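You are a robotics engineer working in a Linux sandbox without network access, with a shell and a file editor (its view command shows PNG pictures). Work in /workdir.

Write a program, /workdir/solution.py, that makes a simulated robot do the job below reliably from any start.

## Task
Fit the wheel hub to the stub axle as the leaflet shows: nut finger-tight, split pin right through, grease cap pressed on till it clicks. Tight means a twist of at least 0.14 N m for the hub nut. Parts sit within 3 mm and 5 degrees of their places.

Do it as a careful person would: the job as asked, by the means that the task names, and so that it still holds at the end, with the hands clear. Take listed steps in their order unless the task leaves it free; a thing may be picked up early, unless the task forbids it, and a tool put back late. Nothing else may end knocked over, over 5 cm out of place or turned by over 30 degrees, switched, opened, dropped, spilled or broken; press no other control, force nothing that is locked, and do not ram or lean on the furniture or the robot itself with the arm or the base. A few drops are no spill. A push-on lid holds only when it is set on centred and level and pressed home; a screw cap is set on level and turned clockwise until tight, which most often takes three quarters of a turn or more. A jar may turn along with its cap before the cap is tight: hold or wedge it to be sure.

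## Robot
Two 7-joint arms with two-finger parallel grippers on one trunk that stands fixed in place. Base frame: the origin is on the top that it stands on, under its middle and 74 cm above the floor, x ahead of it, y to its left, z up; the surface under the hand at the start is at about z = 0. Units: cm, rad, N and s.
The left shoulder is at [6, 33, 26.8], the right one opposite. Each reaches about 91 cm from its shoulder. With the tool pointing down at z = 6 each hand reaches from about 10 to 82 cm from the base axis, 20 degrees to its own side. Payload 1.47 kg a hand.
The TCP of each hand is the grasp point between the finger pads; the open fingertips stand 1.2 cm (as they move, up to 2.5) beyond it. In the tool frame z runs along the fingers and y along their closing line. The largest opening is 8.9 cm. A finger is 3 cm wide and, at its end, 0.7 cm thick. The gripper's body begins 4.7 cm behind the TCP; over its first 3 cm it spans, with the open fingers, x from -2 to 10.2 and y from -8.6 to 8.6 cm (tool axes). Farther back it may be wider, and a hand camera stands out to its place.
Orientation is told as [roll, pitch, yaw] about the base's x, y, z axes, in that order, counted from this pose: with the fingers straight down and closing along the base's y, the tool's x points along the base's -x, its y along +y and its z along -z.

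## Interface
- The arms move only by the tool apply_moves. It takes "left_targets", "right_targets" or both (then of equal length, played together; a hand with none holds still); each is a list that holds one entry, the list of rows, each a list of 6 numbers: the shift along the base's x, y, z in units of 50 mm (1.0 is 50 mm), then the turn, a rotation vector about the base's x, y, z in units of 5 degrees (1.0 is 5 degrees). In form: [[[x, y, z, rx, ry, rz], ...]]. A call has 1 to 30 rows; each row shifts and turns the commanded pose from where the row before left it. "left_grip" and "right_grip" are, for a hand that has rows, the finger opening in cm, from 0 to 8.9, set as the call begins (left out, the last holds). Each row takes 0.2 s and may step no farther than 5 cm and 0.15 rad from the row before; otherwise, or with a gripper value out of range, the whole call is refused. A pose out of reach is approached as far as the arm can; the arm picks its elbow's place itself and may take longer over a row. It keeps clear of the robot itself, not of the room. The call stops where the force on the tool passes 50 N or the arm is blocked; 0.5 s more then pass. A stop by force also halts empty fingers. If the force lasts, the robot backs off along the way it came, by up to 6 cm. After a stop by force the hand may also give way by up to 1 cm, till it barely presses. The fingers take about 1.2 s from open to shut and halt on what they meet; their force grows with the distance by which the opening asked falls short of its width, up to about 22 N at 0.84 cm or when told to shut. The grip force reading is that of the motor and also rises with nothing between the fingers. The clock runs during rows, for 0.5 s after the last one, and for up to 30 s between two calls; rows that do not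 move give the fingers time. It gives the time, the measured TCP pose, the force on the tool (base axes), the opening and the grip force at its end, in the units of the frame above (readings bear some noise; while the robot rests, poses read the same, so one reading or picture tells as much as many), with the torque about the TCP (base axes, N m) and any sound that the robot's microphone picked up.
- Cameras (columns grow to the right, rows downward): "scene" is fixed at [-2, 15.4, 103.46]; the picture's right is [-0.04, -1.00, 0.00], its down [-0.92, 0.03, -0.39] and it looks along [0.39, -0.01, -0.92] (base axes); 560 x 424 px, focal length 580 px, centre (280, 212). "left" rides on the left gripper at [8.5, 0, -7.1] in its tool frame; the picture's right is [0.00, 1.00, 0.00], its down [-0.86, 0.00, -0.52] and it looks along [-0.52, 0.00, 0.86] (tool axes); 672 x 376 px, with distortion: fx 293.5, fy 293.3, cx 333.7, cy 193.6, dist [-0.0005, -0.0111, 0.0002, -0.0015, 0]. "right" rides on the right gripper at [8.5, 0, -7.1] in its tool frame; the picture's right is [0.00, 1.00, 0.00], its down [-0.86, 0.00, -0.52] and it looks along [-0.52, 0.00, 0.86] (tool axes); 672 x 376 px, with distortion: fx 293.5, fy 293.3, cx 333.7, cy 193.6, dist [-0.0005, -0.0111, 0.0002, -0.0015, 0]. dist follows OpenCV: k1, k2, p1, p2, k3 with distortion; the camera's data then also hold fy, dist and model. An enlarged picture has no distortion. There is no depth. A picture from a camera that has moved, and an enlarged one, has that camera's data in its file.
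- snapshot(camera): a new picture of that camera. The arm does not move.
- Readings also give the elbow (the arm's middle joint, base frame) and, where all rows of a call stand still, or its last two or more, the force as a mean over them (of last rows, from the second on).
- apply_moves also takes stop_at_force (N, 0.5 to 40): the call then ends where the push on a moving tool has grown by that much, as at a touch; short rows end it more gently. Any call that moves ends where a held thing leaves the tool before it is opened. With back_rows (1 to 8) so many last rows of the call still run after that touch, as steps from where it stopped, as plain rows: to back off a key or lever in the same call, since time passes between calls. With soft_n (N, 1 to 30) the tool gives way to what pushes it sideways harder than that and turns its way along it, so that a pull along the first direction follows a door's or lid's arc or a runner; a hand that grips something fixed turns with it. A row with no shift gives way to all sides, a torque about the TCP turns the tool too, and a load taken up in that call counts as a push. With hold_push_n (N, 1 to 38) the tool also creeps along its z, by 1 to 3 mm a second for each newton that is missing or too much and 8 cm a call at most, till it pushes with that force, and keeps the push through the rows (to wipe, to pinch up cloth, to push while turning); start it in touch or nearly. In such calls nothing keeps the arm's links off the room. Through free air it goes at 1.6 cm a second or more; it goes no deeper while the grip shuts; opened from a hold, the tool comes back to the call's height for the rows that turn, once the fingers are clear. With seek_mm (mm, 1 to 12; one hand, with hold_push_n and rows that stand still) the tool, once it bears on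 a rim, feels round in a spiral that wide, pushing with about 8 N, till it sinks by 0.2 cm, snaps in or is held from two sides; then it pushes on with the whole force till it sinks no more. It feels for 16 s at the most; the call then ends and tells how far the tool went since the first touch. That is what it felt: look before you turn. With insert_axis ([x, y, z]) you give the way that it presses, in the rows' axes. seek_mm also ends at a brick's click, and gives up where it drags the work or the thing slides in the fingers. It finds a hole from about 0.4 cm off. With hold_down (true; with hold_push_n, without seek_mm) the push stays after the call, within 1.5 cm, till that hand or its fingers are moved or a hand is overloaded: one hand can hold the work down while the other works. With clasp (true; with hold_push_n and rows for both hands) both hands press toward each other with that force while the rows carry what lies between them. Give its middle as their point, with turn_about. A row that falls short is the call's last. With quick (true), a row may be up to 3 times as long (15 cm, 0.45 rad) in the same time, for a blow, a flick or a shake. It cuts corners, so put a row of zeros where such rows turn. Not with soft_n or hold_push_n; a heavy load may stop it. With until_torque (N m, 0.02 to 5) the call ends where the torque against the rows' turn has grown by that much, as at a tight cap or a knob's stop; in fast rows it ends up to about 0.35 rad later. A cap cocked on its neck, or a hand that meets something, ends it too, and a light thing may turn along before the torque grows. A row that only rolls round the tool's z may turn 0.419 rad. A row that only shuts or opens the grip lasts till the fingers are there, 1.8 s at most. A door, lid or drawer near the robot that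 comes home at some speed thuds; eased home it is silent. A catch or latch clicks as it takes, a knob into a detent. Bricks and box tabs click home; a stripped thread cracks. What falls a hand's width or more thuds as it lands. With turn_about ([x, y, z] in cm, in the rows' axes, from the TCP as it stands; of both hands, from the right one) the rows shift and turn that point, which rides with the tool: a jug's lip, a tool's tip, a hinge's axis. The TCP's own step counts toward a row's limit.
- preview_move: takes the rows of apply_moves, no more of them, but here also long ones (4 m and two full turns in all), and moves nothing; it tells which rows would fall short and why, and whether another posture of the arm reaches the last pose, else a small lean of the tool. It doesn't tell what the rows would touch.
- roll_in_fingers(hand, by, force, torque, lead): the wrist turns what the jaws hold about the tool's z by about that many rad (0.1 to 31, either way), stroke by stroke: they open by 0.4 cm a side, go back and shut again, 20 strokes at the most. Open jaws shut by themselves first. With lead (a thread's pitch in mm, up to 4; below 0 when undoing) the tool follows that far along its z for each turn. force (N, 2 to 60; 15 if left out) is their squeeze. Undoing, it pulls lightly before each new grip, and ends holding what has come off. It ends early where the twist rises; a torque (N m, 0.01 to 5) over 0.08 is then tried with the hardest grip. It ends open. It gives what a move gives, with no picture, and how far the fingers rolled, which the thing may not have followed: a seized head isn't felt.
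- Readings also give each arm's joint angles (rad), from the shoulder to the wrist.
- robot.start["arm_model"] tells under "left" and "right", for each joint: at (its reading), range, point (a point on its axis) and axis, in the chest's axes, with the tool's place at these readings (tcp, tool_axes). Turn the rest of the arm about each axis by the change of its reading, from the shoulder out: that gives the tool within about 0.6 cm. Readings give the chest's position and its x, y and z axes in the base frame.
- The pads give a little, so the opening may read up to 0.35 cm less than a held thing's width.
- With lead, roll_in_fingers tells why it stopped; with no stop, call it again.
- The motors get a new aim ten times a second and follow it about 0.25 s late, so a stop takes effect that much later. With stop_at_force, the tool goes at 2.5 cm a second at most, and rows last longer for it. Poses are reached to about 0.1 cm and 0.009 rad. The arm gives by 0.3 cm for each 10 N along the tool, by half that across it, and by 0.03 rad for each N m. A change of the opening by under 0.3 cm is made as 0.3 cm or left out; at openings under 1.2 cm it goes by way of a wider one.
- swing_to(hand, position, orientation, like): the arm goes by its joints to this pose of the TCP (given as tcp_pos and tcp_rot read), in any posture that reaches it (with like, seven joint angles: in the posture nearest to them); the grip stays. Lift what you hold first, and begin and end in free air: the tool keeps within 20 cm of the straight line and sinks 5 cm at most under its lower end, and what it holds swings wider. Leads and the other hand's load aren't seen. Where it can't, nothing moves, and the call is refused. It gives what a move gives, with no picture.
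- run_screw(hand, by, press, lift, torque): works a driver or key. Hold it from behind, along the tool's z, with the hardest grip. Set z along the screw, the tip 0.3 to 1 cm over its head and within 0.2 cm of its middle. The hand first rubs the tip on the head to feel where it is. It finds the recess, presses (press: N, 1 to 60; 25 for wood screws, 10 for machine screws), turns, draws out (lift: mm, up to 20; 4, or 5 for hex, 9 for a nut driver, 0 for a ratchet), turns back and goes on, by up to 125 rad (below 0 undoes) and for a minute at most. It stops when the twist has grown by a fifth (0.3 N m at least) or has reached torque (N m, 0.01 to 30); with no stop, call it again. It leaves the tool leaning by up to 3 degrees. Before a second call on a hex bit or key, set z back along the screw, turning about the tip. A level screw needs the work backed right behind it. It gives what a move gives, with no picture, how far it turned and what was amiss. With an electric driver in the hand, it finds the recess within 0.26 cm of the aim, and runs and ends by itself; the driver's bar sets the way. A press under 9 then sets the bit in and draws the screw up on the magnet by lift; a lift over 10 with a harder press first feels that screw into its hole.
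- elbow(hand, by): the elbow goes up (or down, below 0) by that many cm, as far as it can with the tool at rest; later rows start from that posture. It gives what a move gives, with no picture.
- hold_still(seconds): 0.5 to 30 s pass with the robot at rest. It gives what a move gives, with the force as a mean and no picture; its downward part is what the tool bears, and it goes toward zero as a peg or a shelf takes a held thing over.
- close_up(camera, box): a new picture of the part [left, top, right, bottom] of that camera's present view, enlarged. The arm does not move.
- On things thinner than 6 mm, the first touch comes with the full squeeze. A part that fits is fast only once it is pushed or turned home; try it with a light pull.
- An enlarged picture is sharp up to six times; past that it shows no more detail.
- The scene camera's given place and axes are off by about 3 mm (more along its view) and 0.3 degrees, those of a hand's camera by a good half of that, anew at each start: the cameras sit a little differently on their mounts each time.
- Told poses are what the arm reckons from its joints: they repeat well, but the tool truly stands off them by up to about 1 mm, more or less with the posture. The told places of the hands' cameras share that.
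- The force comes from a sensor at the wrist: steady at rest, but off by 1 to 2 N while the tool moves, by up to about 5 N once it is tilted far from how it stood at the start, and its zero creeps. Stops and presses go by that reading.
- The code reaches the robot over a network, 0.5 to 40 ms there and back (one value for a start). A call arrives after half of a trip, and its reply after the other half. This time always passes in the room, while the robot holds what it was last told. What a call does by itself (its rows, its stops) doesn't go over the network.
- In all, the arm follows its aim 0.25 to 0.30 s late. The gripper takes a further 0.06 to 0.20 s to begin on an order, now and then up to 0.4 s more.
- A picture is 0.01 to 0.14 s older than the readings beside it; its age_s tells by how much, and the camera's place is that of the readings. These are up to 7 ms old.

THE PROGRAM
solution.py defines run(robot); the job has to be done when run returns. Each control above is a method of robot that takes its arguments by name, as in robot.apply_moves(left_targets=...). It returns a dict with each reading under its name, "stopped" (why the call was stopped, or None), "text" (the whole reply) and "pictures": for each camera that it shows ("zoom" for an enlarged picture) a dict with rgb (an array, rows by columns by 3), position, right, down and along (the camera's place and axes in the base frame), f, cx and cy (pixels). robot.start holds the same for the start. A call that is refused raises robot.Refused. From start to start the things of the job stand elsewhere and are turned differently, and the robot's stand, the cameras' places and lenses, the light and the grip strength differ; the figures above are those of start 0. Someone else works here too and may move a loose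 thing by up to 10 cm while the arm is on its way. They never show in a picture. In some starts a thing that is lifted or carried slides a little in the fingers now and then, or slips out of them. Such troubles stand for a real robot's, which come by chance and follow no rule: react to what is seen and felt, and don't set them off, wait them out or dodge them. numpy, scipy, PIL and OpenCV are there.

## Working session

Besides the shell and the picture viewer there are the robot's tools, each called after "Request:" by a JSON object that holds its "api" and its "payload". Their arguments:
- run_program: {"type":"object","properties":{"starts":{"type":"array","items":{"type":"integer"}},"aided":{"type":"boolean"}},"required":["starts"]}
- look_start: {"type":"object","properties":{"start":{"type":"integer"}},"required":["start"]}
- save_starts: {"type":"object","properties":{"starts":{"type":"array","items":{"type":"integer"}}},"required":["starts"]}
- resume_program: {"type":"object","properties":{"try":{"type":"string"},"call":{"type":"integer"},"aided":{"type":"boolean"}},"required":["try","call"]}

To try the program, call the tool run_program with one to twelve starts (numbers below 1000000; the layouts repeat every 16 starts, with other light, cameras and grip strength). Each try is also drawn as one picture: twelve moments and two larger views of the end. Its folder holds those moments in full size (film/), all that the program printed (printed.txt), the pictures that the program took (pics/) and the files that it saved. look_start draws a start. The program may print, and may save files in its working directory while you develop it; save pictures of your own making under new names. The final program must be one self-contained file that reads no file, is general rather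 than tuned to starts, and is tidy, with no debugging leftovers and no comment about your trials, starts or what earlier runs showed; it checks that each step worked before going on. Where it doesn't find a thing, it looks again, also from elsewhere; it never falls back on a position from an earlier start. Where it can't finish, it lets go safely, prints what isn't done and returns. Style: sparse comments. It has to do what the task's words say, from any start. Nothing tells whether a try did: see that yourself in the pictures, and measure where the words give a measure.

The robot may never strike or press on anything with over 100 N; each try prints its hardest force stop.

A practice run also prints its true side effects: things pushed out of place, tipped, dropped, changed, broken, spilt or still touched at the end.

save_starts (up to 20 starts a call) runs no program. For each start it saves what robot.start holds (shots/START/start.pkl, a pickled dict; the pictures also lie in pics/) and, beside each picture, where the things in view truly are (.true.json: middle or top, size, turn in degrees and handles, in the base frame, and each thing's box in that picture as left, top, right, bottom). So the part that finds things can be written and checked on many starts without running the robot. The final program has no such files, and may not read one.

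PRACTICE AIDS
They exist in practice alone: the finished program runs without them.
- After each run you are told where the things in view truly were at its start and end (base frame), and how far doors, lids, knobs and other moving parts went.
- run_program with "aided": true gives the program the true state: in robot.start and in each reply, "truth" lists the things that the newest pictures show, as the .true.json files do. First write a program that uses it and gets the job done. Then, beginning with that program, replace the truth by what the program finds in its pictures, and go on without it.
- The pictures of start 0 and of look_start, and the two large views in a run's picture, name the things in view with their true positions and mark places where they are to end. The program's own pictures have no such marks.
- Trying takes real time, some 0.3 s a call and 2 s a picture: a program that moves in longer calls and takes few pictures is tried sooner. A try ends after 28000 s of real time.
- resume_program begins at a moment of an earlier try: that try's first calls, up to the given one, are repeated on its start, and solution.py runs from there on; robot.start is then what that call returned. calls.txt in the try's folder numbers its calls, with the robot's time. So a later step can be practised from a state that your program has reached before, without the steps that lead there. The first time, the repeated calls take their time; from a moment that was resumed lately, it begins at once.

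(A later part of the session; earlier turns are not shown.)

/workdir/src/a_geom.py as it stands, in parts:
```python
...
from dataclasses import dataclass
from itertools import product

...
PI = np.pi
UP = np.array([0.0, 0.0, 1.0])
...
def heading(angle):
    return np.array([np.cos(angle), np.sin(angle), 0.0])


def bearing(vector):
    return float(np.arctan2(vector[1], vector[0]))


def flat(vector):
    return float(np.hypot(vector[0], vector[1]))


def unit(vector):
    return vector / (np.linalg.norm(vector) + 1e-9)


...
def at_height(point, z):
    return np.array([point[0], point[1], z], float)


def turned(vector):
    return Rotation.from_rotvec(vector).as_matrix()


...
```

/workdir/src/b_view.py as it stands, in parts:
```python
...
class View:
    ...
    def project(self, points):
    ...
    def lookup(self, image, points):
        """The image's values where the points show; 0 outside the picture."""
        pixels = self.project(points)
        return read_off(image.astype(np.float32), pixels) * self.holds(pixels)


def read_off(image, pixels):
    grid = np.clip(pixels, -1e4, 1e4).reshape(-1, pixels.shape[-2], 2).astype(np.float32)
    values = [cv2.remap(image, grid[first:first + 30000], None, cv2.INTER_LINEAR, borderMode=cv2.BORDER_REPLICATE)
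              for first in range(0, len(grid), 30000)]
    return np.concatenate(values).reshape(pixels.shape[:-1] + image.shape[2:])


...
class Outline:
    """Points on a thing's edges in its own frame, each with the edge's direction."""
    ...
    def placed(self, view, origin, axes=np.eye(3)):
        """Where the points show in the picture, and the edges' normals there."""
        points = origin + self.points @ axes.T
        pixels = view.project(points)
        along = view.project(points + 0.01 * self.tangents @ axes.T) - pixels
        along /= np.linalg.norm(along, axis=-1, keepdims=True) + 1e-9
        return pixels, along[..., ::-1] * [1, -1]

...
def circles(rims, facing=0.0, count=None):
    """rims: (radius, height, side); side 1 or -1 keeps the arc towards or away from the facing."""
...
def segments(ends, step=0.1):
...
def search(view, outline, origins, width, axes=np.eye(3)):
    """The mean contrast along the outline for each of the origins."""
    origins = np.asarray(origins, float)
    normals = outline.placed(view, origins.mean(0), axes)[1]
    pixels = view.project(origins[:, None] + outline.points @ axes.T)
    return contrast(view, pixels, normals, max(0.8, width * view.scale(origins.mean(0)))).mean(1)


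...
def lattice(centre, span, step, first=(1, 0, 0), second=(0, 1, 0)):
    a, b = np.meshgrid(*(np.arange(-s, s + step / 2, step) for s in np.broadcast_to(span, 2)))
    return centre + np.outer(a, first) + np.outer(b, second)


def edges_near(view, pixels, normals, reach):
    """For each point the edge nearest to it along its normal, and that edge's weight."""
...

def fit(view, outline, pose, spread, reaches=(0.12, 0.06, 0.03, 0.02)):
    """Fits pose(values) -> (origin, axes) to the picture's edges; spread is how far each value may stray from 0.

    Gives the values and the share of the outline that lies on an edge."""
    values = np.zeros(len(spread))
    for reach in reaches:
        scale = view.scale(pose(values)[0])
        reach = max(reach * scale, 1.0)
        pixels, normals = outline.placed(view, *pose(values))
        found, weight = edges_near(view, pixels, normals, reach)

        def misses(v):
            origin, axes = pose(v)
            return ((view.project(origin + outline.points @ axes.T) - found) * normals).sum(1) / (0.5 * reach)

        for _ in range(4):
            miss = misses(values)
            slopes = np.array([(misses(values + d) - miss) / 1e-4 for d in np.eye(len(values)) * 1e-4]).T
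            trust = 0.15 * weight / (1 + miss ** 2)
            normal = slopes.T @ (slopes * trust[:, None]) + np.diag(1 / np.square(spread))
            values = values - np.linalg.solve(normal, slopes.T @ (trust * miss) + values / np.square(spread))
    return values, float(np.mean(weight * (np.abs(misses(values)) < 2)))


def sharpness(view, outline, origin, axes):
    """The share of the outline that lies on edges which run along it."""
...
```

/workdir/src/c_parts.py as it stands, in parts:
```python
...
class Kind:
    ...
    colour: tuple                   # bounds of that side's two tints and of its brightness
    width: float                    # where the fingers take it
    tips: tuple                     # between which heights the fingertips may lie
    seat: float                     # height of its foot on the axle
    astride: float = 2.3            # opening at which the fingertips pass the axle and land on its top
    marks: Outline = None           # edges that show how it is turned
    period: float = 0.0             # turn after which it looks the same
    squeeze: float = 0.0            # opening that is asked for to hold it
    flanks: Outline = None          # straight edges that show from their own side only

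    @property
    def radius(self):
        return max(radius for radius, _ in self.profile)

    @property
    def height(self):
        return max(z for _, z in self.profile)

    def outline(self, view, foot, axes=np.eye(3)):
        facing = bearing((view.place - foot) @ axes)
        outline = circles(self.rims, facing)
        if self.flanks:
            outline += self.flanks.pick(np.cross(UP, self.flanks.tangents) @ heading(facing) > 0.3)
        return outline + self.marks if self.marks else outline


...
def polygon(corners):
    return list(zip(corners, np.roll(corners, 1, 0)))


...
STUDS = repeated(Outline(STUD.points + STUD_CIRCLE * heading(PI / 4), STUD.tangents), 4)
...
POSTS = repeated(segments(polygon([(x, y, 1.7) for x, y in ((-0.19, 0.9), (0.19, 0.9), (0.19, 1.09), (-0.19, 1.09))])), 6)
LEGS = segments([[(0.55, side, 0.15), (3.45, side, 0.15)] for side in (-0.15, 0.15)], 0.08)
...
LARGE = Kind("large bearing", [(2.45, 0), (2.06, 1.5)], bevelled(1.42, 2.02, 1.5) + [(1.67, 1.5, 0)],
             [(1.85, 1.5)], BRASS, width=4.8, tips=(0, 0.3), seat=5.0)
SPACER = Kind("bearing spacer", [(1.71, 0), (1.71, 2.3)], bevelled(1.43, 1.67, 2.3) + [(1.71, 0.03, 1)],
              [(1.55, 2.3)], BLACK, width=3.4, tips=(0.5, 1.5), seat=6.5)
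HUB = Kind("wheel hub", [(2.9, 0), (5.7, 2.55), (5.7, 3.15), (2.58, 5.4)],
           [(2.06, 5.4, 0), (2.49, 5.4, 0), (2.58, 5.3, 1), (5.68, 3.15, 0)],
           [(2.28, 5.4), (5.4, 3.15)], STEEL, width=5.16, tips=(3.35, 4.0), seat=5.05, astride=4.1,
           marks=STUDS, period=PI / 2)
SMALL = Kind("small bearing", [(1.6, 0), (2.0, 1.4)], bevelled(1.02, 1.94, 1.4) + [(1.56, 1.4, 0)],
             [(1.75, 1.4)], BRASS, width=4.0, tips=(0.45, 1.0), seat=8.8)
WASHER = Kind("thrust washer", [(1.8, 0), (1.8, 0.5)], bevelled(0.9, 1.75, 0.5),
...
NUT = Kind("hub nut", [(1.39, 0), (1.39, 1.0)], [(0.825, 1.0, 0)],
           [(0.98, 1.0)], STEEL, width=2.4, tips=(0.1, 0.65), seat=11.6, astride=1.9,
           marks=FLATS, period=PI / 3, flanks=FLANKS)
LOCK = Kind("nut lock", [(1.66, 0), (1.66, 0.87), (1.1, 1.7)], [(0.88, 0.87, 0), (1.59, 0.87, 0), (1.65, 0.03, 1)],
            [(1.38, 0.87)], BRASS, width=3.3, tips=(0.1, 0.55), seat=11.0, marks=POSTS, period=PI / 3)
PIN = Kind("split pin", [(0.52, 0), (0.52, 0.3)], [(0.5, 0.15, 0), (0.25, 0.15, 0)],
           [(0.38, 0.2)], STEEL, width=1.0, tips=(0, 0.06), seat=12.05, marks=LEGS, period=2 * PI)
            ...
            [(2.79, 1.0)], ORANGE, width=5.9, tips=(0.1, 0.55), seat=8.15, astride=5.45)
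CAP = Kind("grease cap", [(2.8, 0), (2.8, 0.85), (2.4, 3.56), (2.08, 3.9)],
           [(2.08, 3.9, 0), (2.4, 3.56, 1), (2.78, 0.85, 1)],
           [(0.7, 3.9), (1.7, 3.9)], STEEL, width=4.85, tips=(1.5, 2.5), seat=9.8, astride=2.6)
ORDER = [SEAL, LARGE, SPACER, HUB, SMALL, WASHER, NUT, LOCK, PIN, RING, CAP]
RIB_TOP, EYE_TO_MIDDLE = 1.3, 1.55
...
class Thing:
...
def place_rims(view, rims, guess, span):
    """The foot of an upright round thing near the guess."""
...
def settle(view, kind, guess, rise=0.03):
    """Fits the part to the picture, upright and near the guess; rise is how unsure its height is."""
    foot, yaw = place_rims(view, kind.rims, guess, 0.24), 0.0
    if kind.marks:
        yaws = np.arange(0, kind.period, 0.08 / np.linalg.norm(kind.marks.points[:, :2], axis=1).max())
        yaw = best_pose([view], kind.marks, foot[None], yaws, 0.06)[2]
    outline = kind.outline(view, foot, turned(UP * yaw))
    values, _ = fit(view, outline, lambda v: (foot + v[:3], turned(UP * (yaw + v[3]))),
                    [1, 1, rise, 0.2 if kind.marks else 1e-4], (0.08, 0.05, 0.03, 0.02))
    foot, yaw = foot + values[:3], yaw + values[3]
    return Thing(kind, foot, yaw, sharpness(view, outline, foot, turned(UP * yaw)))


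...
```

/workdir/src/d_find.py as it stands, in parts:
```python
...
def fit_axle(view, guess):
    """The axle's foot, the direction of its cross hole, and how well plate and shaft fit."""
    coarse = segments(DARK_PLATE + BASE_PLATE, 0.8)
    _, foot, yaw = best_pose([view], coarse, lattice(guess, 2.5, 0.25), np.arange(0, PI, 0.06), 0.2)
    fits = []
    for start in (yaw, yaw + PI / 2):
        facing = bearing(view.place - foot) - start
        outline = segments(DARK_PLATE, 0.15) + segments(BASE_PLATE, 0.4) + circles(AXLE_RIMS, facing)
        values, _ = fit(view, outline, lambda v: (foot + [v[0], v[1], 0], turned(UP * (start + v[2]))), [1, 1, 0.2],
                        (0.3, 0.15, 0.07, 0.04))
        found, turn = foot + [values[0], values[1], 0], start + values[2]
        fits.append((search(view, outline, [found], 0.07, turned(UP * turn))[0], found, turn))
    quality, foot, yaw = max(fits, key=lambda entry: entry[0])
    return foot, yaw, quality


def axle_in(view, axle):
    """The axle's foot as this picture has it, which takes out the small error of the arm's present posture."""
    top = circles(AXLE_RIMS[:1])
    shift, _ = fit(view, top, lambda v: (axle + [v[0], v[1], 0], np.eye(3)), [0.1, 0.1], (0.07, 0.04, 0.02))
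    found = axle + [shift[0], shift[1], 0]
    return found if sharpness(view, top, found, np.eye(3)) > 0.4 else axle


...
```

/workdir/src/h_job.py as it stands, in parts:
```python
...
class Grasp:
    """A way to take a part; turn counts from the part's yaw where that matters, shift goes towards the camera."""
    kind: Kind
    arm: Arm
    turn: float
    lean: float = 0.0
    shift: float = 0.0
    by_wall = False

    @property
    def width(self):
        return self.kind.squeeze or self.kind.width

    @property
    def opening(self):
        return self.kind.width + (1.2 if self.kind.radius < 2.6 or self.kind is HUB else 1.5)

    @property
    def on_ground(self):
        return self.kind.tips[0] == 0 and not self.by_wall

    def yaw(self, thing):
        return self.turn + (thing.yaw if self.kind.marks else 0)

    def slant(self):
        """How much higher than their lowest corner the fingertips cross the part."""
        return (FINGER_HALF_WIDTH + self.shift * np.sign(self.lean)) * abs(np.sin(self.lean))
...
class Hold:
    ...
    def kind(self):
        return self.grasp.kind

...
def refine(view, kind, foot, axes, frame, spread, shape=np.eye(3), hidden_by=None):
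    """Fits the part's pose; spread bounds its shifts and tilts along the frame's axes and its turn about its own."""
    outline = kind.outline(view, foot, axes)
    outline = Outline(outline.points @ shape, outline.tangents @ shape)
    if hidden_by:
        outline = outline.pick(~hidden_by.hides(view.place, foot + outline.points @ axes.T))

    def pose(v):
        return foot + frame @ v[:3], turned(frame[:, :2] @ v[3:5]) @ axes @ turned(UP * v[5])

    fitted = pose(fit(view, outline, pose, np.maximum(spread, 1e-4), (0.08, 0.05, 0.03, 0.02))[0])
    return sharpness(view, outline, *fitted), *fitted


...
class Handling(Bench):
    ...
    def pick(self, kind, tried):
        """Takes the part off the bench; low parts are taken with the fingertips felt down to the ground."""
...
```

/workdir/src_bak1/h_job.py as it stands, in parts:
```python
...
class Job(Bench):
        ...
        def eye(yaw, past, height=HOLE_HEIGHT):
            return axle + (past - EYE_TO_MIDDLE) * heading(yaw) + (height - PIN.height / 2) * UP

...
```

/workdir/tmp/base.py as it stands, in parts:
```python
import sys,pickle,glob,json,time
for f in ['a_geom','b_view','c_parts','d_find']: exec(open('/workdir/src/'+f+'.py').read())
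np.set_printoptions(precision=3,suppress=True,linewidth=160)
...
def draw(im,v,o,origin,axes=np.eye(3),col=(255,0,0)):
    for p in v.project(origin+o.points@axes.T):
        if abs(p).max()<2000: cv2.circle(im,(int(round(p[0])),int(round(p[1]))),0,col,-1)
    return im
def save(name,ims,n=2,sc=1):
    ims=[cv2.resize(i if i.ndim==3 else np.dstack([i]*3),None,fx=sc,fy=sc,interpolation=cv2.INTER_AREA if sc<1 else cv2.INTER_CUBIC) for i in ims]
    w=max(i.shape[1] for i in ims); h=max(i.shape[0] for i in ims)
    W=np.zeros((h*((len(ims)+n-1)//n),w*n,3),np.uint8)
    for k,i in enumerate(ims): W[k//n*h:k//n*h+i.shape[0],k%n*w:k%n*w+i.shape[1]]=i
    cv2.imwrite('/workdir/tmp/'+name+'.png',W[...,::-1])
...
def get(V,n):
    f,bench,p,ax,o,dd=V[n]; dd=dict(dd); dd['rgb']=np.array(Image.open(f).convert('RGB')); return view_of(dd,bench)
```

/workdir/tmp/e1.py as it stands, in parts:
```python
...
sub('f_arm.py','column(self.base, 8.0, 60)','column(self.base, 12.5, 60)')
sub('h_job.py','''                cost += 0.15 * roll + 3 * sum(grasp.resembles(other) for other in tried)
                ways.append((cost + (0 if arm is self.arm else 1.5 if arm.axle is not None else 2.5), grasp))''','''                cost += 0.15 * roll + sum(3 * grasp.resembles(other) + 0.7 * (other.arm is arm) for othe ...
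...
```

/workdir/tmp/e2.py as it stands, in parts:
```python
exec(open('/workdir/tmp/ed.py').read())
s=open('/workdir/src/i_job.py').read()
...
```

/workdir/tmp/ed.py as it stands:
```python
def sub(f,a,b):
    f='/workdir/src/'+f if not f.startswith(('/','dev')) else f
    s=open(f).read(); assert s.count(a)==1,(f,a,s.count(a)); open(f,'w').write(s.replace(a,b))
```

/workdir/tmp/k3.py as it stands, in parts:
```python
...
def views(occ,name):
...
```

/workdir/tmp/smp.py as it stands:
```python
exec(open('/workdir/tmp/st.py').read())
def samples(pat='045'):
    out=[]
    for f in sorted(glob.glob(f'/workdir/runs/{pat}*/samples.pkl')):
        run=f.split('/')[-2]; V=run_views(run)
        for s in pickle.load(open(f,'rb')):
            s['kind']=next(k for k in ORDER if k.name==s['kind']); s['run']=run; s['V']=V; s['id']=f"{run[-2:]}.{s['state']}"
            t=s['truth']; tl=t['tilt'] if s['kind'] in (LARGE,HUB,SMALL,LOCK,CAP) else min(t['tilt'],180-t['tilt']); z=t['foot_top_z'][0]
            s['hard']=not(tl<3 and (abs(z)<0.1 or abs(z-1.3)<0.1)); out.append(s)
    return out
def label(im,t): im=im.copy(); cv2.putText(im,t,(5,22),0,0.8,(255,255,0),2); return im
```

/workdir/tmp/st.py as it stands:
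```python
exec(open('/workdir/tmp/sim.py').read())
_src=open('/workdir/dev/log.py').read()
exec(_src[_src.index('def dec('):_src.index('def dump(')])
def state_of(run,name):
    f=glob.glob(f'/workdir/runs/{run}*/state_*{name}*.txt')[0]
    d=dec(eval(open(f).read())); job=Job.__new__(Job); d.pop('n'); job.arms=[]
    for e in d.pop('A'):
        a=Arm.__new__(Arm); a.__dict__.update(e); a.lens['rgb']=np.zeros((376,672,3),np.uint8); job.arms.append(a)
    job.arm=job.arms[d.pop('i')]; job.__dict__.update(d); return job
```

View /workdir/tmp/m.png

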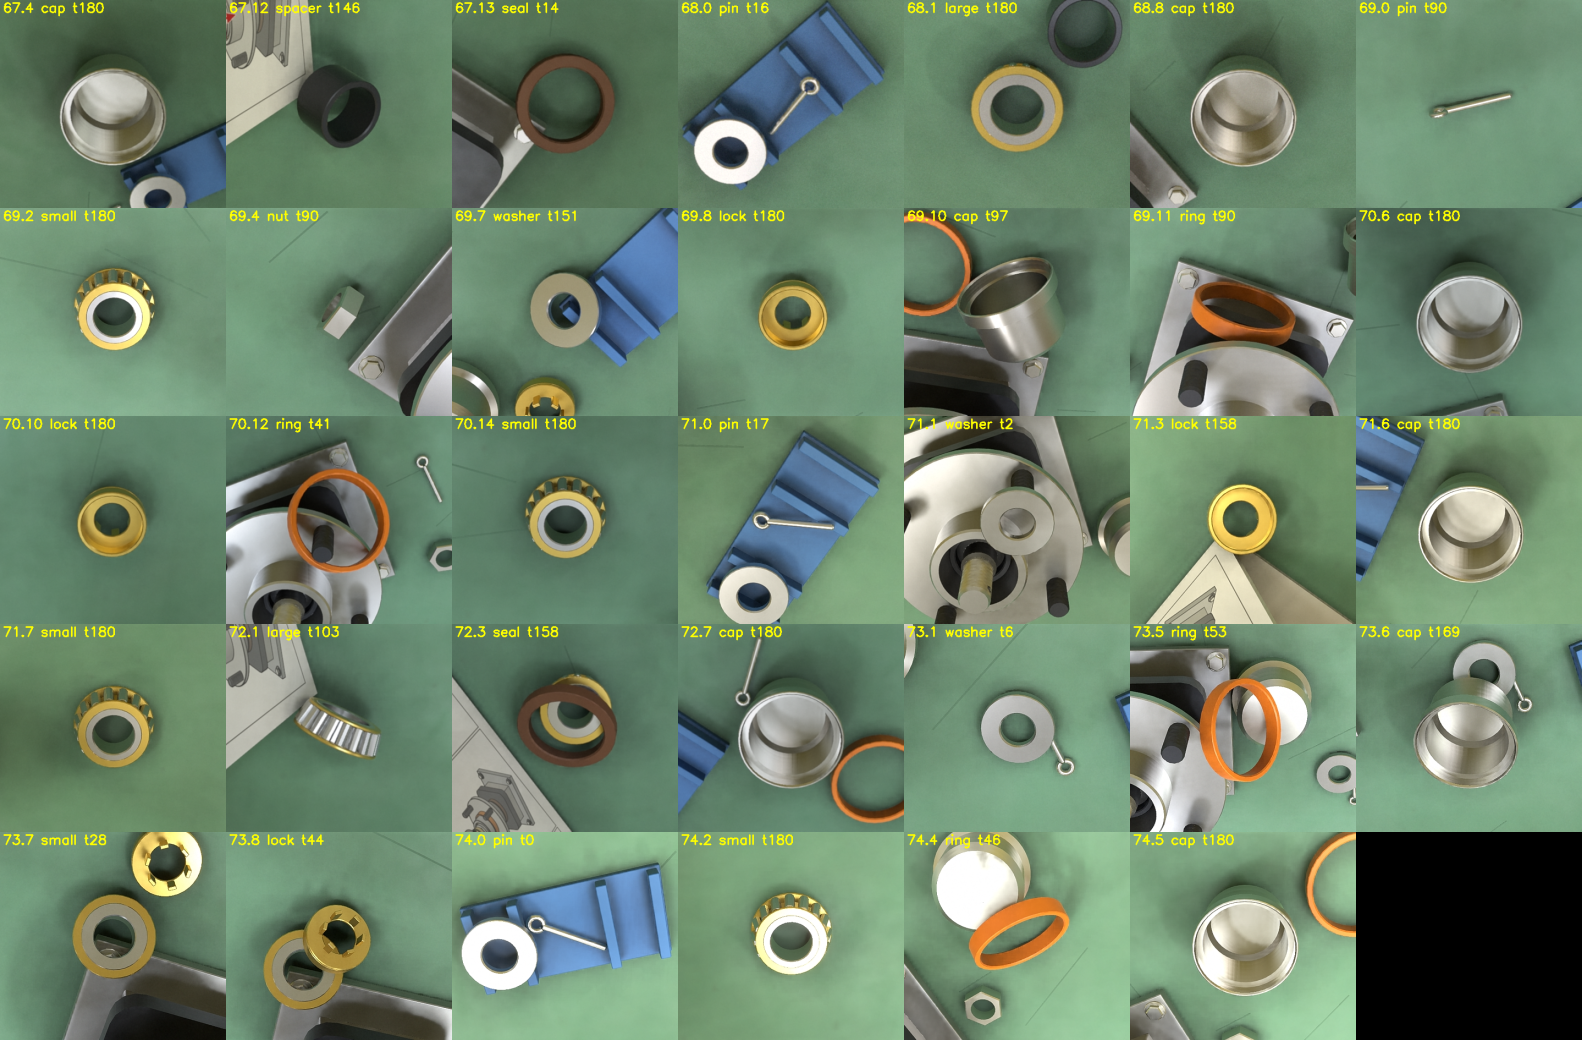

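```bash
cd /workdir && cat > tmp/v3.py <<'E'
exec(open('/workdir/tmp/smp.py').read())
S={s['id']:s for s in samples()}
A=[]
for i,R in (('68.1',2.42),('70.14',1.58),('71.7',1.58),('70.10',1.64),('69.8',1.64),('68.8',2.78),('71.6',2.78)):
    s=S[i]; k=s['kind']; v=get(s['V'],s['calls'][0]); c=at_height(s['truth']['centre'],k.height)
    c=place_rims(v,[(R,0,0)],c,0.25)
    rs=np.arange(0.7,3.0,0.02); sc=np.array([search(v,circles([(r,0,0)],count=72),[c],0.025)[0] for r in rs])
    pk=[(round(rs[j],2),round(float(sc[j]),2)) for j in range(1,len(rs)-1) if sc[j]>sc[j-1] and sc[j]>=sc[j+1] and sc[j]>0.22]
    print(i,SHORT[k],c,pk)
    g=lattice(c,3.2,0.016).reshape(401,401,3); im=read_off(v.rgb,v.project(g)); A.append(im)
s=S['71.0']; 
for n in s['calls'][:1]:
    v=get(s['V'],n); r=s['all']['ribbed parts rest']; y=np.radians(r['yaw']); print(r)
    g=lattice(at_height(r['centre'],1.3),(5.2,2.6),0.013,heading(y),heading(y+PI/2)); g=g.reshape(401,-1,3); im=read_off(v.rgb,v.project(g)).copy()
    for x in range(-5,6): cv2.line(im,(int((x+5.2)/0.013),0),(int((x+5.2)/0.013),30),(255,255,0))
    A+=[im[:,:401],im[:,400:801]]
A=A[:6]+A[7:]
save('m',A,4,0.8)
E
python3 tmp/v3.py
```

```text
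68.1 large [ 12.96 -13.9    1.5 ] [(np.float64(1.38), 0.72), (np.float64(1.96), 0.52), (np.float64(2.36), 0.63)]
70.14 small [33.76  1.52  1.4 ] [(np.float64(0.76), 0.34), (np.float64(1.08), 0.38), (np.float64(1.22), 0.34), (np.float64(1.5), 0.38), (np.float64(1.58), 0.42), (np.float64(1.66), 0.34), (np.float64(1.96), 0.34)]
71.7 small [14.24 -3.26  1.4 ] [(np.float64(0.78), 0.31), (np.float64(1.1), 0.39), (np.float64(1.2), 0.35), (np.float64(1.54), 0.42), (np.float64(1.76), 0.25), (np.float64(1.94), 0.36)]
70.10 lock [ 28.38 -34.56   1.7 ] [(np.float64(0.86), 0.25), (np.float64(0.92), 0.25), (np.float64(1.08), 0.33), (np.float64(1.48), 0.64), (np.float64(1.62), 0.71)]
69.8 lock [29.5   5.26  1.7 ] [(np.float64(0.78), 0.22), (np.float64(0.86), 0.22), (np.float64(1.12), 0.36), (np.float64(1.42), 0.65), (np.float64(1.48), 0.7), (np.float64(1.62), 0.72)]
68.8 cap [ 44.06 -25.76   3.9 ] [(np.float64(1.92), 0.23), (np.float64(2.24), 0.26), (np.float64(2.32), 0.25), (np.float64(2.4), 0.26), (np.float64(2.58), 0.42), (np.float64(2.66), 0.69), (np.float64(2.78), 0.75)]
71.6 cap [ 54.32 -25.92   3.9 ] [(np.float64(1.92), 0.23), (np.float64(2.06), 0.22), (np.float64(2.26), 0.29), (np.float64(2.38), 0.26), (np.float64(2.42), 0.26), (np.float64(2.68), 0.8), (np.float64(2.76), 0.8)]
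{'name': 'ribbed parts rest', 'centre': [54.2, -19.4, 0.7], 'size': [9.6, 4.4, 1.3], 'yaw': -17.0, 'tilt': 0, 'foot_top_z': [0.0, 1.3]}
```

View /workdir/tmp/m.png

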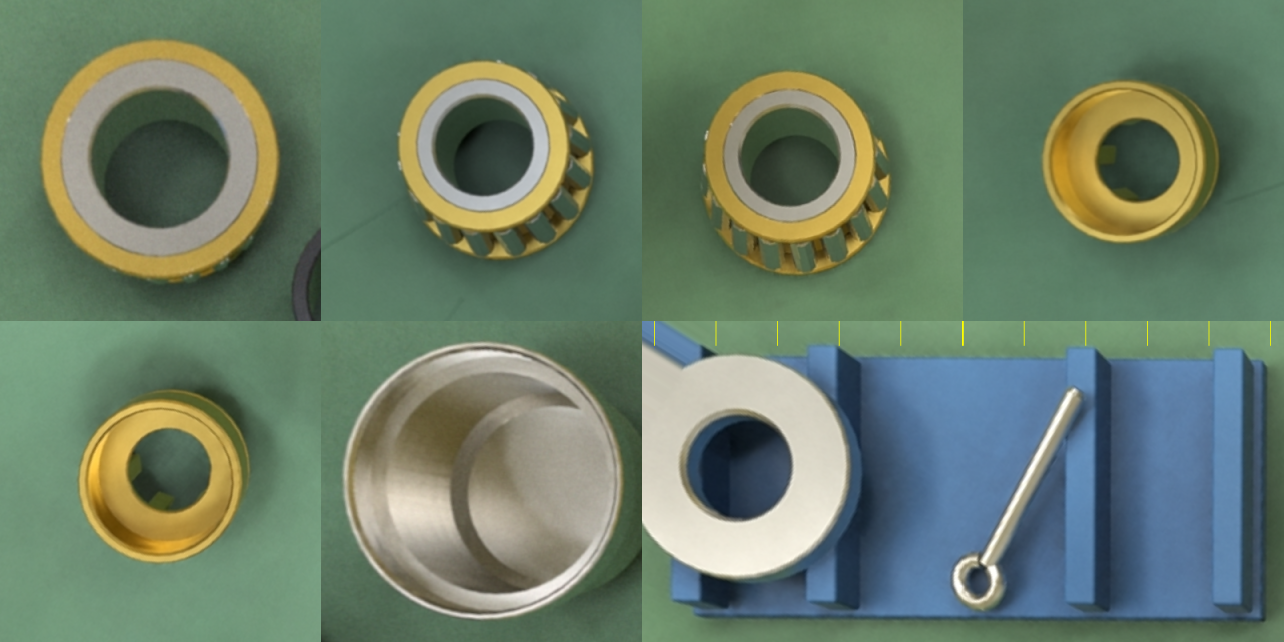

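```bash
cd /workdir && cat > tmp/e3.py <<'E'
exec(open('/workdir/tmp/ed.py').read())
sub('b_view.py','''def fit(view, outline, pose, spread, reaches=(0.12, 0.06, 0.03, 0.02)):
    """Fits pose(values) -> (origin, axes) to the picture's edges; spread is how far each value may stray from 0.

    Gives the values and the share of the outline that lies on an edge."""
    values = np.zeros(len(spread))
    for reach in reaches:
        scale = view.scale(pose(values)[0])
        reach = max(reach * scale, 1.0)
        pixels, normals = outline.placed(view, *pose(values))
        found, weight = edges_near(view, pixels, normals, reach)

        def misses(v):
            origin, axes = pose(v)
            return ((view.project(origin + outline.points @ axes.T) - found) * normals).sum(1) / (0.5 * reach)

        for _ in range(4):
''','''def fit(sights, pose, spread, reaches=(0.08, 0.05, 0.03, 0.02)):
    """Fits pose(values) -> (origin, axes) to the edges in the sights, each a view with the outline to look for.

    spread is how far each value may stray from 0."""
    values = np.zeros(len(spread))
    for reach in reaches:
        matches, weights = [], []
        for view, outline in sights:
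            within = max(reach * view.scale(pose(values)[0]), 1.0)
            pixels, normals = outline.placed(view, *pose(values))
            found, weight = edges_near(view, pixels, normals, within)
            matches.append((view, outline.points, found, normals / (0.5 * within)))
            weights.append(weight)
        weight = np.concatenate(weights)

        def misses(v):
            origin, axes = pose(v)
            return np.concatenate([((view.project(origin + points @ axes.T) - found) * normals).sum(1)
                                   for view, points, found, normals in matches])

        for _ in range(4):
''')
sub('b_view.py','''    return values, float(np.mean(weight * (np.abs(misses(values)) < 2)))''','''    return values''')
sub('c_parts.py','''    values, _ = fit(view, outline, lambda v: (foot + v[:3], turned(UP * (yaw + v[3]))),
                    [1, 1, rise, 0.2 if kind.marks else 1e-4], (0.08, 0.05, 0.03, 0.02))''','''    values = fit([(view, outline)], lambda v: (foot + v[:3], turned(UP * (yaw + v[3]))),
                 [1, 1, rise, 0.2 if kind.marks else 1e-4])''')
sub('d_find.py','''        values, _ = fit(view, outline, lambda v: (foot + [v[0], v[1], 0], turned(UP * (start + v[2]))), [1, 1, 0.2],
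                        (0.3, 0.15, 0.07, 0.04))''','''        values = fit([(view, outline)], lambda v: (foot + [v[0], v[1], 0], turned(UP * (start + v[2]))), [1, 1, 0.2],
                     (0.3, 0.15, 0.07, 0.04))''')
sub('d_find.py','shift, _ = fit(view, top, lambda','shift = fit([(view, top)], lambda')
sub('h_job.py','pose(fit(view, outline, pose, np.maximum(spread, 1e-4), (0.08, 0.05, 0.03, 0.02))[0])','pose(fit([(view, outline)], pose, np.maximum(spread, 1e-4)))')
sub('c_parts.py','''    flanks: Outline = None          # straight edges that show from their own side only
''','''    flanks: Outline = None          # straight edges that show from their own side only
    underside: list = None          # circles (radius, height) on its lower side, where that differs from the upper
''')
sub('c_parts.py','width=4.8, tips=(0, 0.3), seat=5.0)','width=4.8, tips=(0, 0.3), seat=5.0, underside=[(1.38, 0), (1.96, 0)])')
sub('c_parts.py','[(2.9, 0), (5.7, 2.55), (5.7, 3.15), (2.58, 5.4)]','[(2.9, 0), (2.9, 2.55), (5.7, 2.55), (5.7, 3.15), (2.58, 3.15), (2.58, 5.4)]')
sub('c_parts.py','marks=STUDS, period=PI / 2)','marks=STUDS, period=PI / 2, underside=[(2.5, 0)])')
sub('c_parts.py','tips=(0.45, 1.0), seat=8.8)','tips=(0.45, 1.0), seat=8.8, underside=[(1.0, 0), (1.3, 0)])')
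sub('c_parts.py','[(1.66, 0), (1.66, 0.87), (1.1, 1.7)], [(0.88','[(1.66, 0), (1.66, 0.87), (1.1, 0.87), (1.1, 1.7)],\n            [(0.88')
sub('c_parts.py','seat=11.0, marks=POSTS, period=PI / 3)','seat=11.0, marks=POSTS, period=PI / 3,\n            underside=[(1.48, 0), (0.88, 0.72)])')
sub('c_parts.py','[(2.8, 0), (2.8, 0.85), (2.4, 3.56), (2.08, 3.9)]','[(2.8, 0), (2.8, 0.85), (2.42, 0.85), (2.42, 3.56), (2.08, 3.9)]')
sub('c_parts.py','seat=9.8, astride=2.6)','seat=9.8, astride=2.6, underside=[(2.67, 0)])')
E
python3 tmp/e3.py; cat > src/d_stray.py <<'E'
# ---------------------------------------------------------------- parts that lie any way up

def contour(kind, towards, count=None):
    """The edges that show from that direction, both in the part's own frame."""
    if kind is PIN:
        side = 0.15 * unit(np.cross([1, 0, 0], towards))
        legs = [[(0.55, 0, 0.15) + way * side, (3.5, 0, 0.15) + way * side] for way in (1, -1)]
        return circles(PIN.rims, count=count) + segments(legs, 0.25 if count else 0.08)
    facing, rise = bearing(towards), towards[2] / (flat(towards) + 1e-9)
    upper = [(radius, z) for radius, z, side in kind.rims if side == 0]
    lower = kind.underside or [(radius, kind.height - z) for radius, z in upper]
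    corners = np.array([(0, 0), *kind.profile, (0, kind.height)])
    steps = np.diff(corners, axis=0)
    shows_from = steps[:, 0] * rise / np.maximum(steps[:, 1], 1e-6)
    outline = Outline(np.zeros((0, 3)), np.zeros((0, 3)))
    if abs(rise) > 0.2:
        outline += circles([(radius, z, 0) for radius, z in (upper if rise > 0 else lower)], count=count)
    for (radius, z), below, above, limits in zip(corners[1:], steps, steps[1:], zip(shows_from, shows_from[1:])):
        rim = circles([(radius, z, 0)], facing, count)
        if below[0] * above[1] > below[1] * above[0]:
            outline += rim.pick(rim.points @ heading(facing) > radius * min(limits))
        if above[1] > 0.4 and abs(limits[1]) < 0.9:
            sides = [heading(facing + way * np.arccos(limits[1])) for way in (1, -1)]
            outline += segments([[radius * out + z * UP, (radius + above[0]) * out + (z + above[1]) * UP] for out in sides],
                                0.35 if count else 0.1)
    return outline


def attitudes(kind):
    """A fair sample of the ways in which the part can lie."""
    if kind is PIN:
        return [turned(UP * yaw) @ turned([0, pitch, 0])
                for yaw, pitch in product(np.arange(0, 2 * PI, 0.08), (0, 0.25, -0.25))]
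    tilts = np.linspace(0, PI, 15)[:None if kind.underside else 8]
    return [turned(tilt * heading(way)) for tilt in tilts
            for way in np.linspace(0, 2 * PI, 1 + int(27 * np.sin(tilt)), endpoint=False)]


def fit_stray(views, kind, place, span, grounds=(0.0,)):
    """The part in whatever pose fits the views best, within span of the place and a little above one of the grounds."""
    first, centre, hull = views[0], kind.centre, kind.hull
    tinted = {}
    for view in views:
        colours = np.dstack([view.tint, view.light])
        mask = (np.clip(colours, *kind.colour) == colours).all(-1) & ~view.bare
        tinted[view] = ndimage.maximum_filter(mask, int(0.5 * view.scale(place)) + 1).astype(np.float32)

    def seen(view, foot, axes, count=None):
        return contour(kind, (view.place - foot - axes @ centre) @ axes, count)

    def colour(view, outline, feet, axes):
        return view.lookup(tinted[view], feet[:, None] + outline.points[::5] @ axes.T).mean(1)

    def score(view, feet, axes, width):
        outline = seen(view, feet.mean(0), axes, 20)
        return search(view, outline, feet, width, axes) * colour(view, outline, feet, axes)

    guesses = []
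    for axes, ground in product(attitudes(kind), grounds):
        feet = lattice(at_height(place - axes @ centre, ground - (hull @ axes[2]).min()), span, 0.2)
        feet = feet[colour(first, seen(first, feet.mean(0), axes, 20), feet, axes) > 0.6]
        if len(feet):
            scores = score(first, feet, axes, 0.12)
            guesses.append((scores.max(), feet[scores.argmax()], axes))
    starts = []
    for _, foot, axes in sorted(guesses, key=lambda guess: -guess[0])[:80]:
        ray = unit(first.place - foot)
        feet = np.vstack([lattice(foot + depth * ray, 0.12, 0.12) for depth in np.arange(-2.5, 3.5, 0.15)])
        scores = sum(score(view, feet, axes, 0.1) for view in views) * (feet[:, 2] + (hull @ axes[2]).min() > -0.3)
        starts.append((scores.max(), feet[scores.argmax()], axes))
    things = [Thing(kind, place)]
    for _, foot, axes in sorted(starts, key=lambda start: -start[0])[:10]:
        for reaches in ((0.2, 0.12), (0.08, 0.05, 0.03)):
            sights = [(view, seen(view, foot, axes)) for view in views]
            pose = partial(displaced, foot, axes, centre)
            foot, axes = pose(fit(sights, pose, [0.3, 0.3, 0.3, 0.15, 0.15, 0.15], reaches))
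        quality = np.mean([sharpness(view, outline, foot, axes) * colour(view, outline, foot[None], axes)[0]
                           for view, outline in sights])
        things.append(Thing.posed(kind, foot, axes, quality))
    return max(things, key=lambda thing: thing.quality)


def displaced(foot, axes, about, by):
    moved = turned(by[3:]) @ axes
    return foot + by[:3] + (axes - moved) @ about, moved


E
cat > tmp/e4.py <<'E'
exec(open('/workdir/tmp/ed.py').read())
sub('a_geom.py','from itertools import product','from functools import partial\nfrom itertools import product')
sub('c_parts.py','''    def outline(self, view, foot, axes=np.eye(3)):''','''    @property
    def centre(self):
        return np.array([EYE_TO_MIDDLE * (self is PIN), 0, self.height / 2])

    @property
    def hull(self):
        points = circles([(radius, z, 0) for radius, z in self.profile], count=16).points
        return np.vstack([points, LEGS.points[::6]]) if self is PIN else points

    def outline(self, view, foot, axes=np.eye(3)):''')
sub('c_parts.py','''    @property
    def up(self):
        return turned(self.tilt)[:, 2]
''','''    @classmethod
    def posed(cls, kind, foot, axes, quality):
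        level = np.cross(UP, axes[:, 2])
        tilt = np.arctan2(flat(level), axes[2, 2]) * heading(bearing(level))
        return cls(kind, foot, bearing(turned(-tilt) @ axes[:, 0]), quality, tilt)

    @property
    def axes(self):
        return turned(self.tilt) @ turned(UP * self.yaw)

    @property
    def up(self):
        return self.axes[:, 2]

    @property
    def centre(self):
        return self.foot + self.axes @ self.kind.centre
''')
E
python3 tmp/e4.py; sed -i "s/'c_parts','d_find'\]/'c_parts','d_find','d_stray']/" tmp/base.py; cat > tmp/t1.py <<'E'
exec(open('/workdir/tmp/smp.py').read())
from multiprocessing import Pool
SS=[s for s in samples(sys.argv[2] if sys.argv[2:] else '045') if s['calls'] and (s['hard'] or sys.argv[1]=='all')]
def one(i):
    s=SS[i]; k=s['kind']; views=[get(s['V'],n) for n in s['calls']]; c=np.array(s['truth']['centre']); t0=time.time()
    th=fit_stray(views,k,at_height(c,0)+[0.7,-0.6,0],3,(0,) if c[2]<5 else (2,8))
    tl=np.degrees(np.linalg.norm(th.tilt)); tt=s['truth']['tilt']
    if not k.underside: tl=min(tl,180-tl); tt=min(tt,180-tt)
    bad=np.linalg.norm(th.centre-c)>0.3 or abs(tl-tt)>8
    im=views[0].rgb.copy(); draw(im,views[0],contour(k,(views[0].place-th.centre)@th.axes),th.foot,th.axes)
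    return bad,s['hard'],f"{s['id']} {SHORT[k]} n{len(views)} q{th.quality:.2f} d{np.round(th.centre-c,1)} t{tl:.0f}/{tt} {time.time()-t0:.0f}s"+' BAD'*int(bad),label(im[:,130:540],s['id']),th.quality
with Pool(8) as p: R=p.map(one,range(len(SS)),1)
for r in R:
    if r[0] or r[1]: print(r[2])
print('easy q',sorted(round(r[4],2) for r in R if not r[1])[:10])
if any(r[0] for r in R): save('m',[r[3] for r in R if r[0]],4,0.8)
E
nproc; OMP_NUM_THREADS=1 python3 tmp/t1.py all
```

```text
2
67.0 pin n3 q0.48 d[ 0.1 -0.   0.1] t12/0 10s BAD
67.4 cap n3 q0.54 d[0. 0. 0.] t180/180 16s
67.6 pin n3 q0.47 d[ 0.  -0.1 -0.2] t12/0 11s BAD
67.12 spacer n3 q0.72 d[0.1 0.  0. ] t33/34 14s
67.13 seal n3 q0.80 d[-0. -0.  0.] t14/14 13s
68.0 pin n3 q0.46 d[-0.1  0.1  0. ] t16/16 15s
68.1 large n3 q0.53 d[-0.1 -0.  -0. ] t178/180 20s
68.8 cap n3 q0.55 d[-0.   0.   0.1] t180/180 19s
69.0 pin n3 q0.43 d[ 0.   0.1 -0.2] t15/90 8s BAD
69.2 small n3 q0.41 d[ 0.1 -0.   0.1] t177/180 14s
69.4 nut n3 q0.34 d[-1.2 -3.4  1.8] t68/90 9s BAD
69.7 washer n3 q0.70 d[ 0.  -0.1 -0.1] t28/29 15s
69.8 lock n3 q0.53 d[-0.   0.  -0.1] t178/180 24s
69.10 cap n3 q0.09 d[-0.3  0.5 -0.2] t116/97 27s BAD
69.11 ring n3 q0.29 d[ 0.  -0.1 -0.1] t90/90 16s
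70.0 pin n3 q0.57 d[-0.  -0.1 -0.1] t10/0 16s BAD
70.6 cap n3 q0.60 d[0.  0.  0.1] t179/180 18s
70.7 pin n3 q0.51 d[0.1 0.  0. ] t12/0 11s BAD
70.10 lock n3 q0.54 d[ 0.1  0.  -0.1] t179/180 17s
70.12 ring n3 q0.31 d[-0.7  0.  -0.8] t42/41 13s BAD
70.14 small n3 q0.45 d[-0.   0.   0.2] t171/180 21s BAD
71.0 pin n3 q0.53 d[-0.2 -0.1 -0.2] t21/17 16s
71.1 washer n3 q0.72 d[-0.1 -0.  -0.1] t1/2 40s
71.3 lock n1 q0.54 d[ 0.1 -0.1 -0.5] t162/158 33s BAD
71.4 nut n3 q0.29 d[-0.1 -0.  -0.1] t9/0 21s BAD
71.6 cap n3 q0.51 d[-0.1 -0.1 -0.1] t180/180 38s
71.7 small n3 q0.53 d[-0.1 -0.1  0. ] t173/180 36s
72.1 large n2 q0.52 d[ 0.  -0.1 -0.1] t104/103 29s
72.3 seal n3 q0.75 d[-0.1  0.  -0. ] t22/22 23s
72.7 cap n3 q0.63 d[-0.  0. -0.] t180/180 34s
73.0 pin n3 q0.66 d[-0.1  0.  -0.3] t2/0 19s BAD
73.1 washer n3 q0.71 d[-0.1  0.  -0.2] t6/6 19s
73.5 ring n3 q0.68 d[-0.1  0.  -0.1] t53/53 20s
73.6 cap n3 q0.53 d[-0.1  0.  -0.2] t169/169 31s
73.7 small n3 q0.73 d[-0.1 -0.  -0.1] t28/28 30s
73.8 lock n3 q0.45 d[-0.1 -0.  -0.2] t44/44 29s
74.0 pin n3 q0.47 d[ 0.1 -0.  -0. ] t13/0 18s BAD
74.2 small n2 q0.56 d[0.  0.  0.2] t173/180 19s
74.3 nut n3 q0.21 d[-0.  -0.1 -0.1] t11/0 14s BAD
74.4 ring n3 q0.64 d[ 0.1 -0.1 -0. ] t45/46 14s
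74.5 cap n3 q0.62 d[ 0.1 -0.  -0. ] t180/180 14s
easy q [np.float32(0.21), np.float32(0.25), np.float32(0.26), np.float32(0.29), np.float32(0.29), np.float32(0.29), np.float32(0.29), np.float32(0.3), np.float32(0.3), np.float32(0.31)]
```

View /workdir/tmp/m.png

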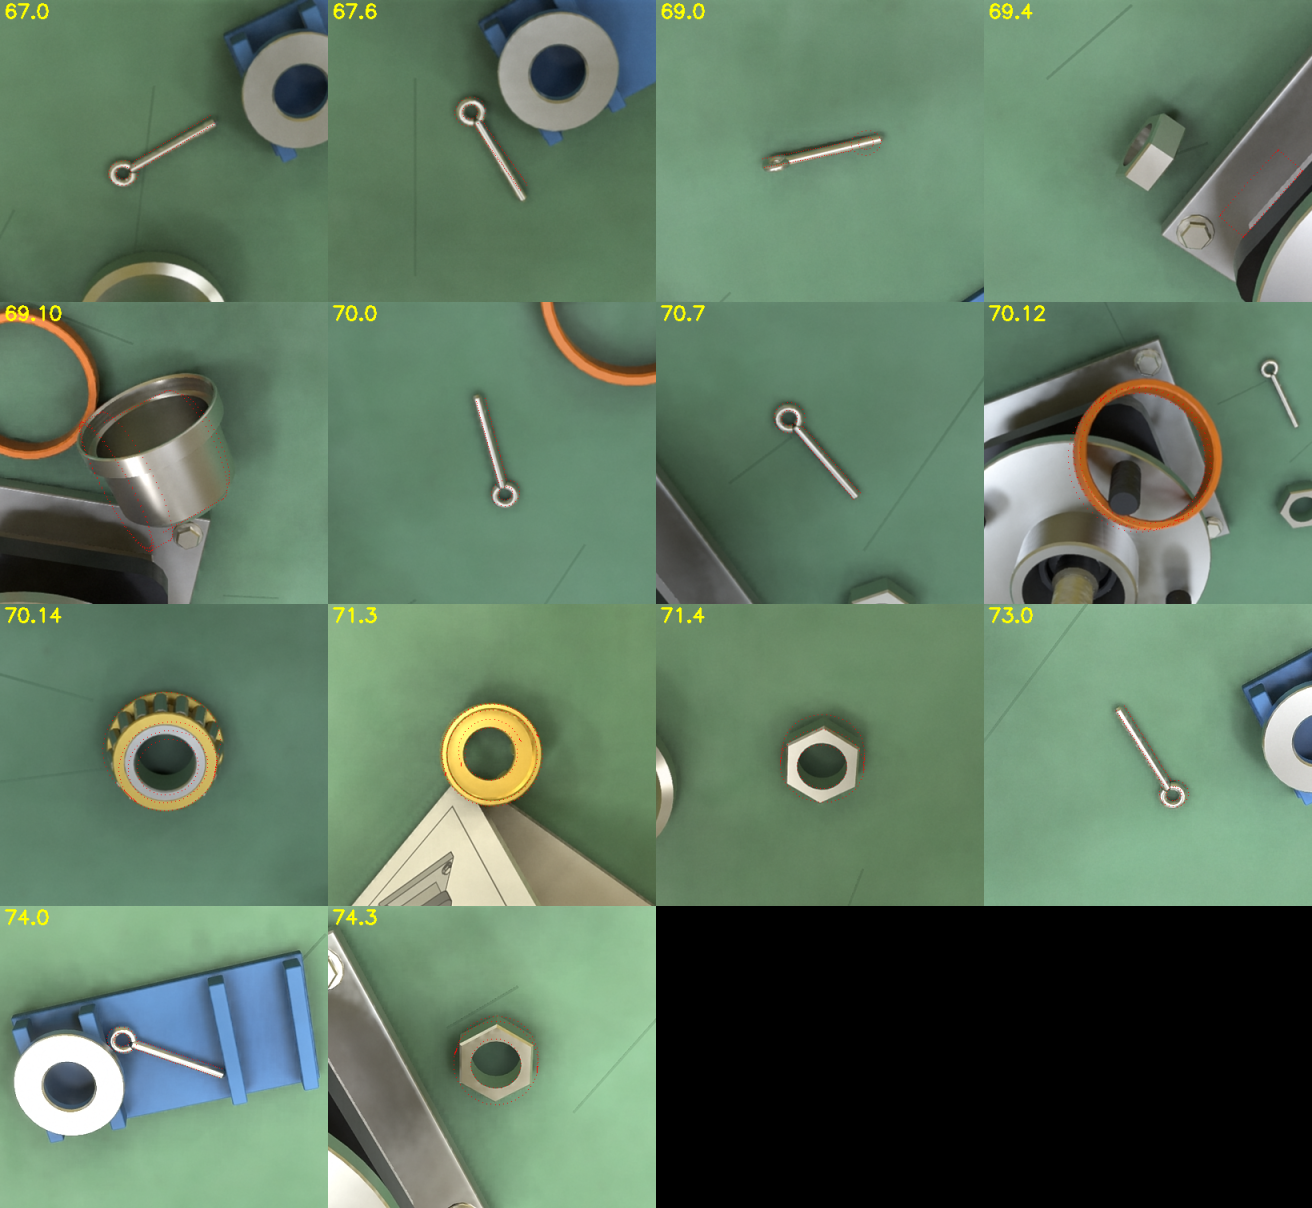

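```bash
cd /workdir && cat > tmp/e5.py <<'E'
exec(open('/workdir/tmp/ed.py').read())
sub('d_stray.py','''    facing, rise = bearing(towards), towards[2] / (flat(towards) + 1e-9)
''','''    if kind is NUT:
        face, edges = kind.height * (towards[2] > 0), []
        for a, b in polygon([1.37 * heading(k * PI / 3) for k in range(6)]):
            shows = (a + b) @ towards > 0
            edges += polygon([a, b, b + UP, a + UP]) if shows else [(a + face * UP, b + face * UP)]
        return circles([(0.825, face, 0)], count=count) + segments(edges, 0.35 if count else 0.1)
    facing, rise = bearing(towards), towards[2] / (flat(towards) + 1e-9)
''')
sub('d_stray.py','''    return [turned(tilt * heading(way)) for tilt in tilts
            for way in np.linspace(0, 2 * PI, 1 + int(27 * np.sin(tilt)), endpoint=False)]''','''    return [turned(tilt * heading(way)) @ turned(UP * (way + spin))
            for tilt, spin in product(tilts, np.arange(4 if kind is NUT else 1) * PI / 12)
            for way in np.linspace(0, 2 * PI, 1 + int(27 * np.sin(tilt)), endpoint=False)]''')
sub('d_stray.py','''        return view.lookup(tinted[view], feet[:, None] + outline.points[::5] @ axes.T).mean(1)
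''','''        return view.lookup(tinted[view], feet[:, None] + outline.points[::5] @ axes.T).mean(1) ** 0.5
''')
E
python3 tmp/e5.py; sed -i "s/^SS=.*/SS=[s for s in samples(sys.argv[2] if sys.argv[2:] else '045') if s['calls'] and (s['hard'] if sys.argv[1]=='hard' else sys.argv[1]=='all' or s['id'] in sys.argv[1].split(',') or SHORT[s['kind']] in sys.argv[1].split(','))]/; s/Pool(8)/Pool(2)/; s/else (2,8)/else (1,5,8.5)/; s/if r\[0\] or r\[1\]/if r[0] or r[1] or len(R)<20/" tmp/t1.py;  OMP_NUM_THREADS=1 python3 tmp/t1.py nut,69.10,70.12,69.11
```

```text
69.4 nut n3 q0.42 d[ 0.  0. -0.] t88/90 11s
69.10 cap n3 q0.09 d[ 0.6  0.9 -0.3] t143/97 10s BAD
69.11 ring n3 q0.34 d[ 0.  -0.1 -0.1] t90/90 4s
70.4 nut n3 q0.56 d[ 0.1 -0.  -0.1] t2/0 8s
70.11 nut n3 q0.61 d[ 0.  -0.  -0.1] t2/0 8s
70.12 ring n3 q0.71 d[-0. -0. -0.] t41/41 7s
70.15 nut n3 q0.45 d[-0.   0.1 -0.1] t2/0 6s
71.4 nut n3 q0.60 d[-0.2 -0.  -0.1] t2/0 7s
71.8 nut n3 q0.53 d[-0.1  0.  -0.2] t1/0 4s
71.10 nut n3 q0.61 d[-0.2 -0.1 -0.1] t2/0 7s
73.4 nut n3 q0.56 d[-0.1  0.1 -0.2] t2/0 6s
73.9 nut n3 q0.57 d[-0.1 -0.  -0.3] t2/0 8s BAD
73.10 nut n3 q0.56 d[-0.1 -0.  -0.2] t2/0 9s
74.3 nut n3 q0.49 d[ 0.  -0.  -0.1] t2/0 5s
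easy q [np.float32(0.45), np.float32(0.49), np.float32(0.53), np.float32(0.56), np.float32(0.56), np.float32(0.56), np.float32(0.57), np.float32(0.6), np.float32(0.61), np.float32(0.61)]
```

```bash
cd /workdir && cat > tmp/t2.py <<'E'
exec(open('/workdir/tmp/smp.py').read())
s={s['id']:s for s in samples()}['69.10']; k=s['kind']; views=[get(s['V'],n) for n in s['calls']]; c=np.array(s['truth']['centre'])
best_=(0,)
for way in np.arange(0,6.28,0.05):
    axes=turned(np.radians(97)*heading(way)); foot=c-axes@k.centre
    sc=[search(v,contour(k,(v.place-c)@axes),[foot],0.1,axes)[0] for v in views]
    best_=max(best_,(sum(sc),way,sc))
print(best_); axes=turned(np.radians(97)*heading(best_[1])); foot=c-axes@k.centre
A=[]
for v in views:
    o=contour(k,(v.place-c)@axes); im=v.rgb.copy(); draw(im,v,o,foot,axes); A.append(im[:,130:540]); print(sharpness(v,o,foot,axes))
for v in views:
    col=np.dstack([v.tint,v.light]); m=(np.clip(col,*k.colour)==col).all(-1)&~v.bare; A.append((m*200+v.bare*70).astype(np.uint8)[:,130:540])
save('m',A,3,1)
E
python3 tmp/t2.py
```

```text
(np.float32(1.5594805), np.float64(4.45), [np.float32(0.55754745), np.float32(0.47304514), np.float32(0.528888)])
0.3359089493751526
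0.260209858417511
0.30515214800834656
```

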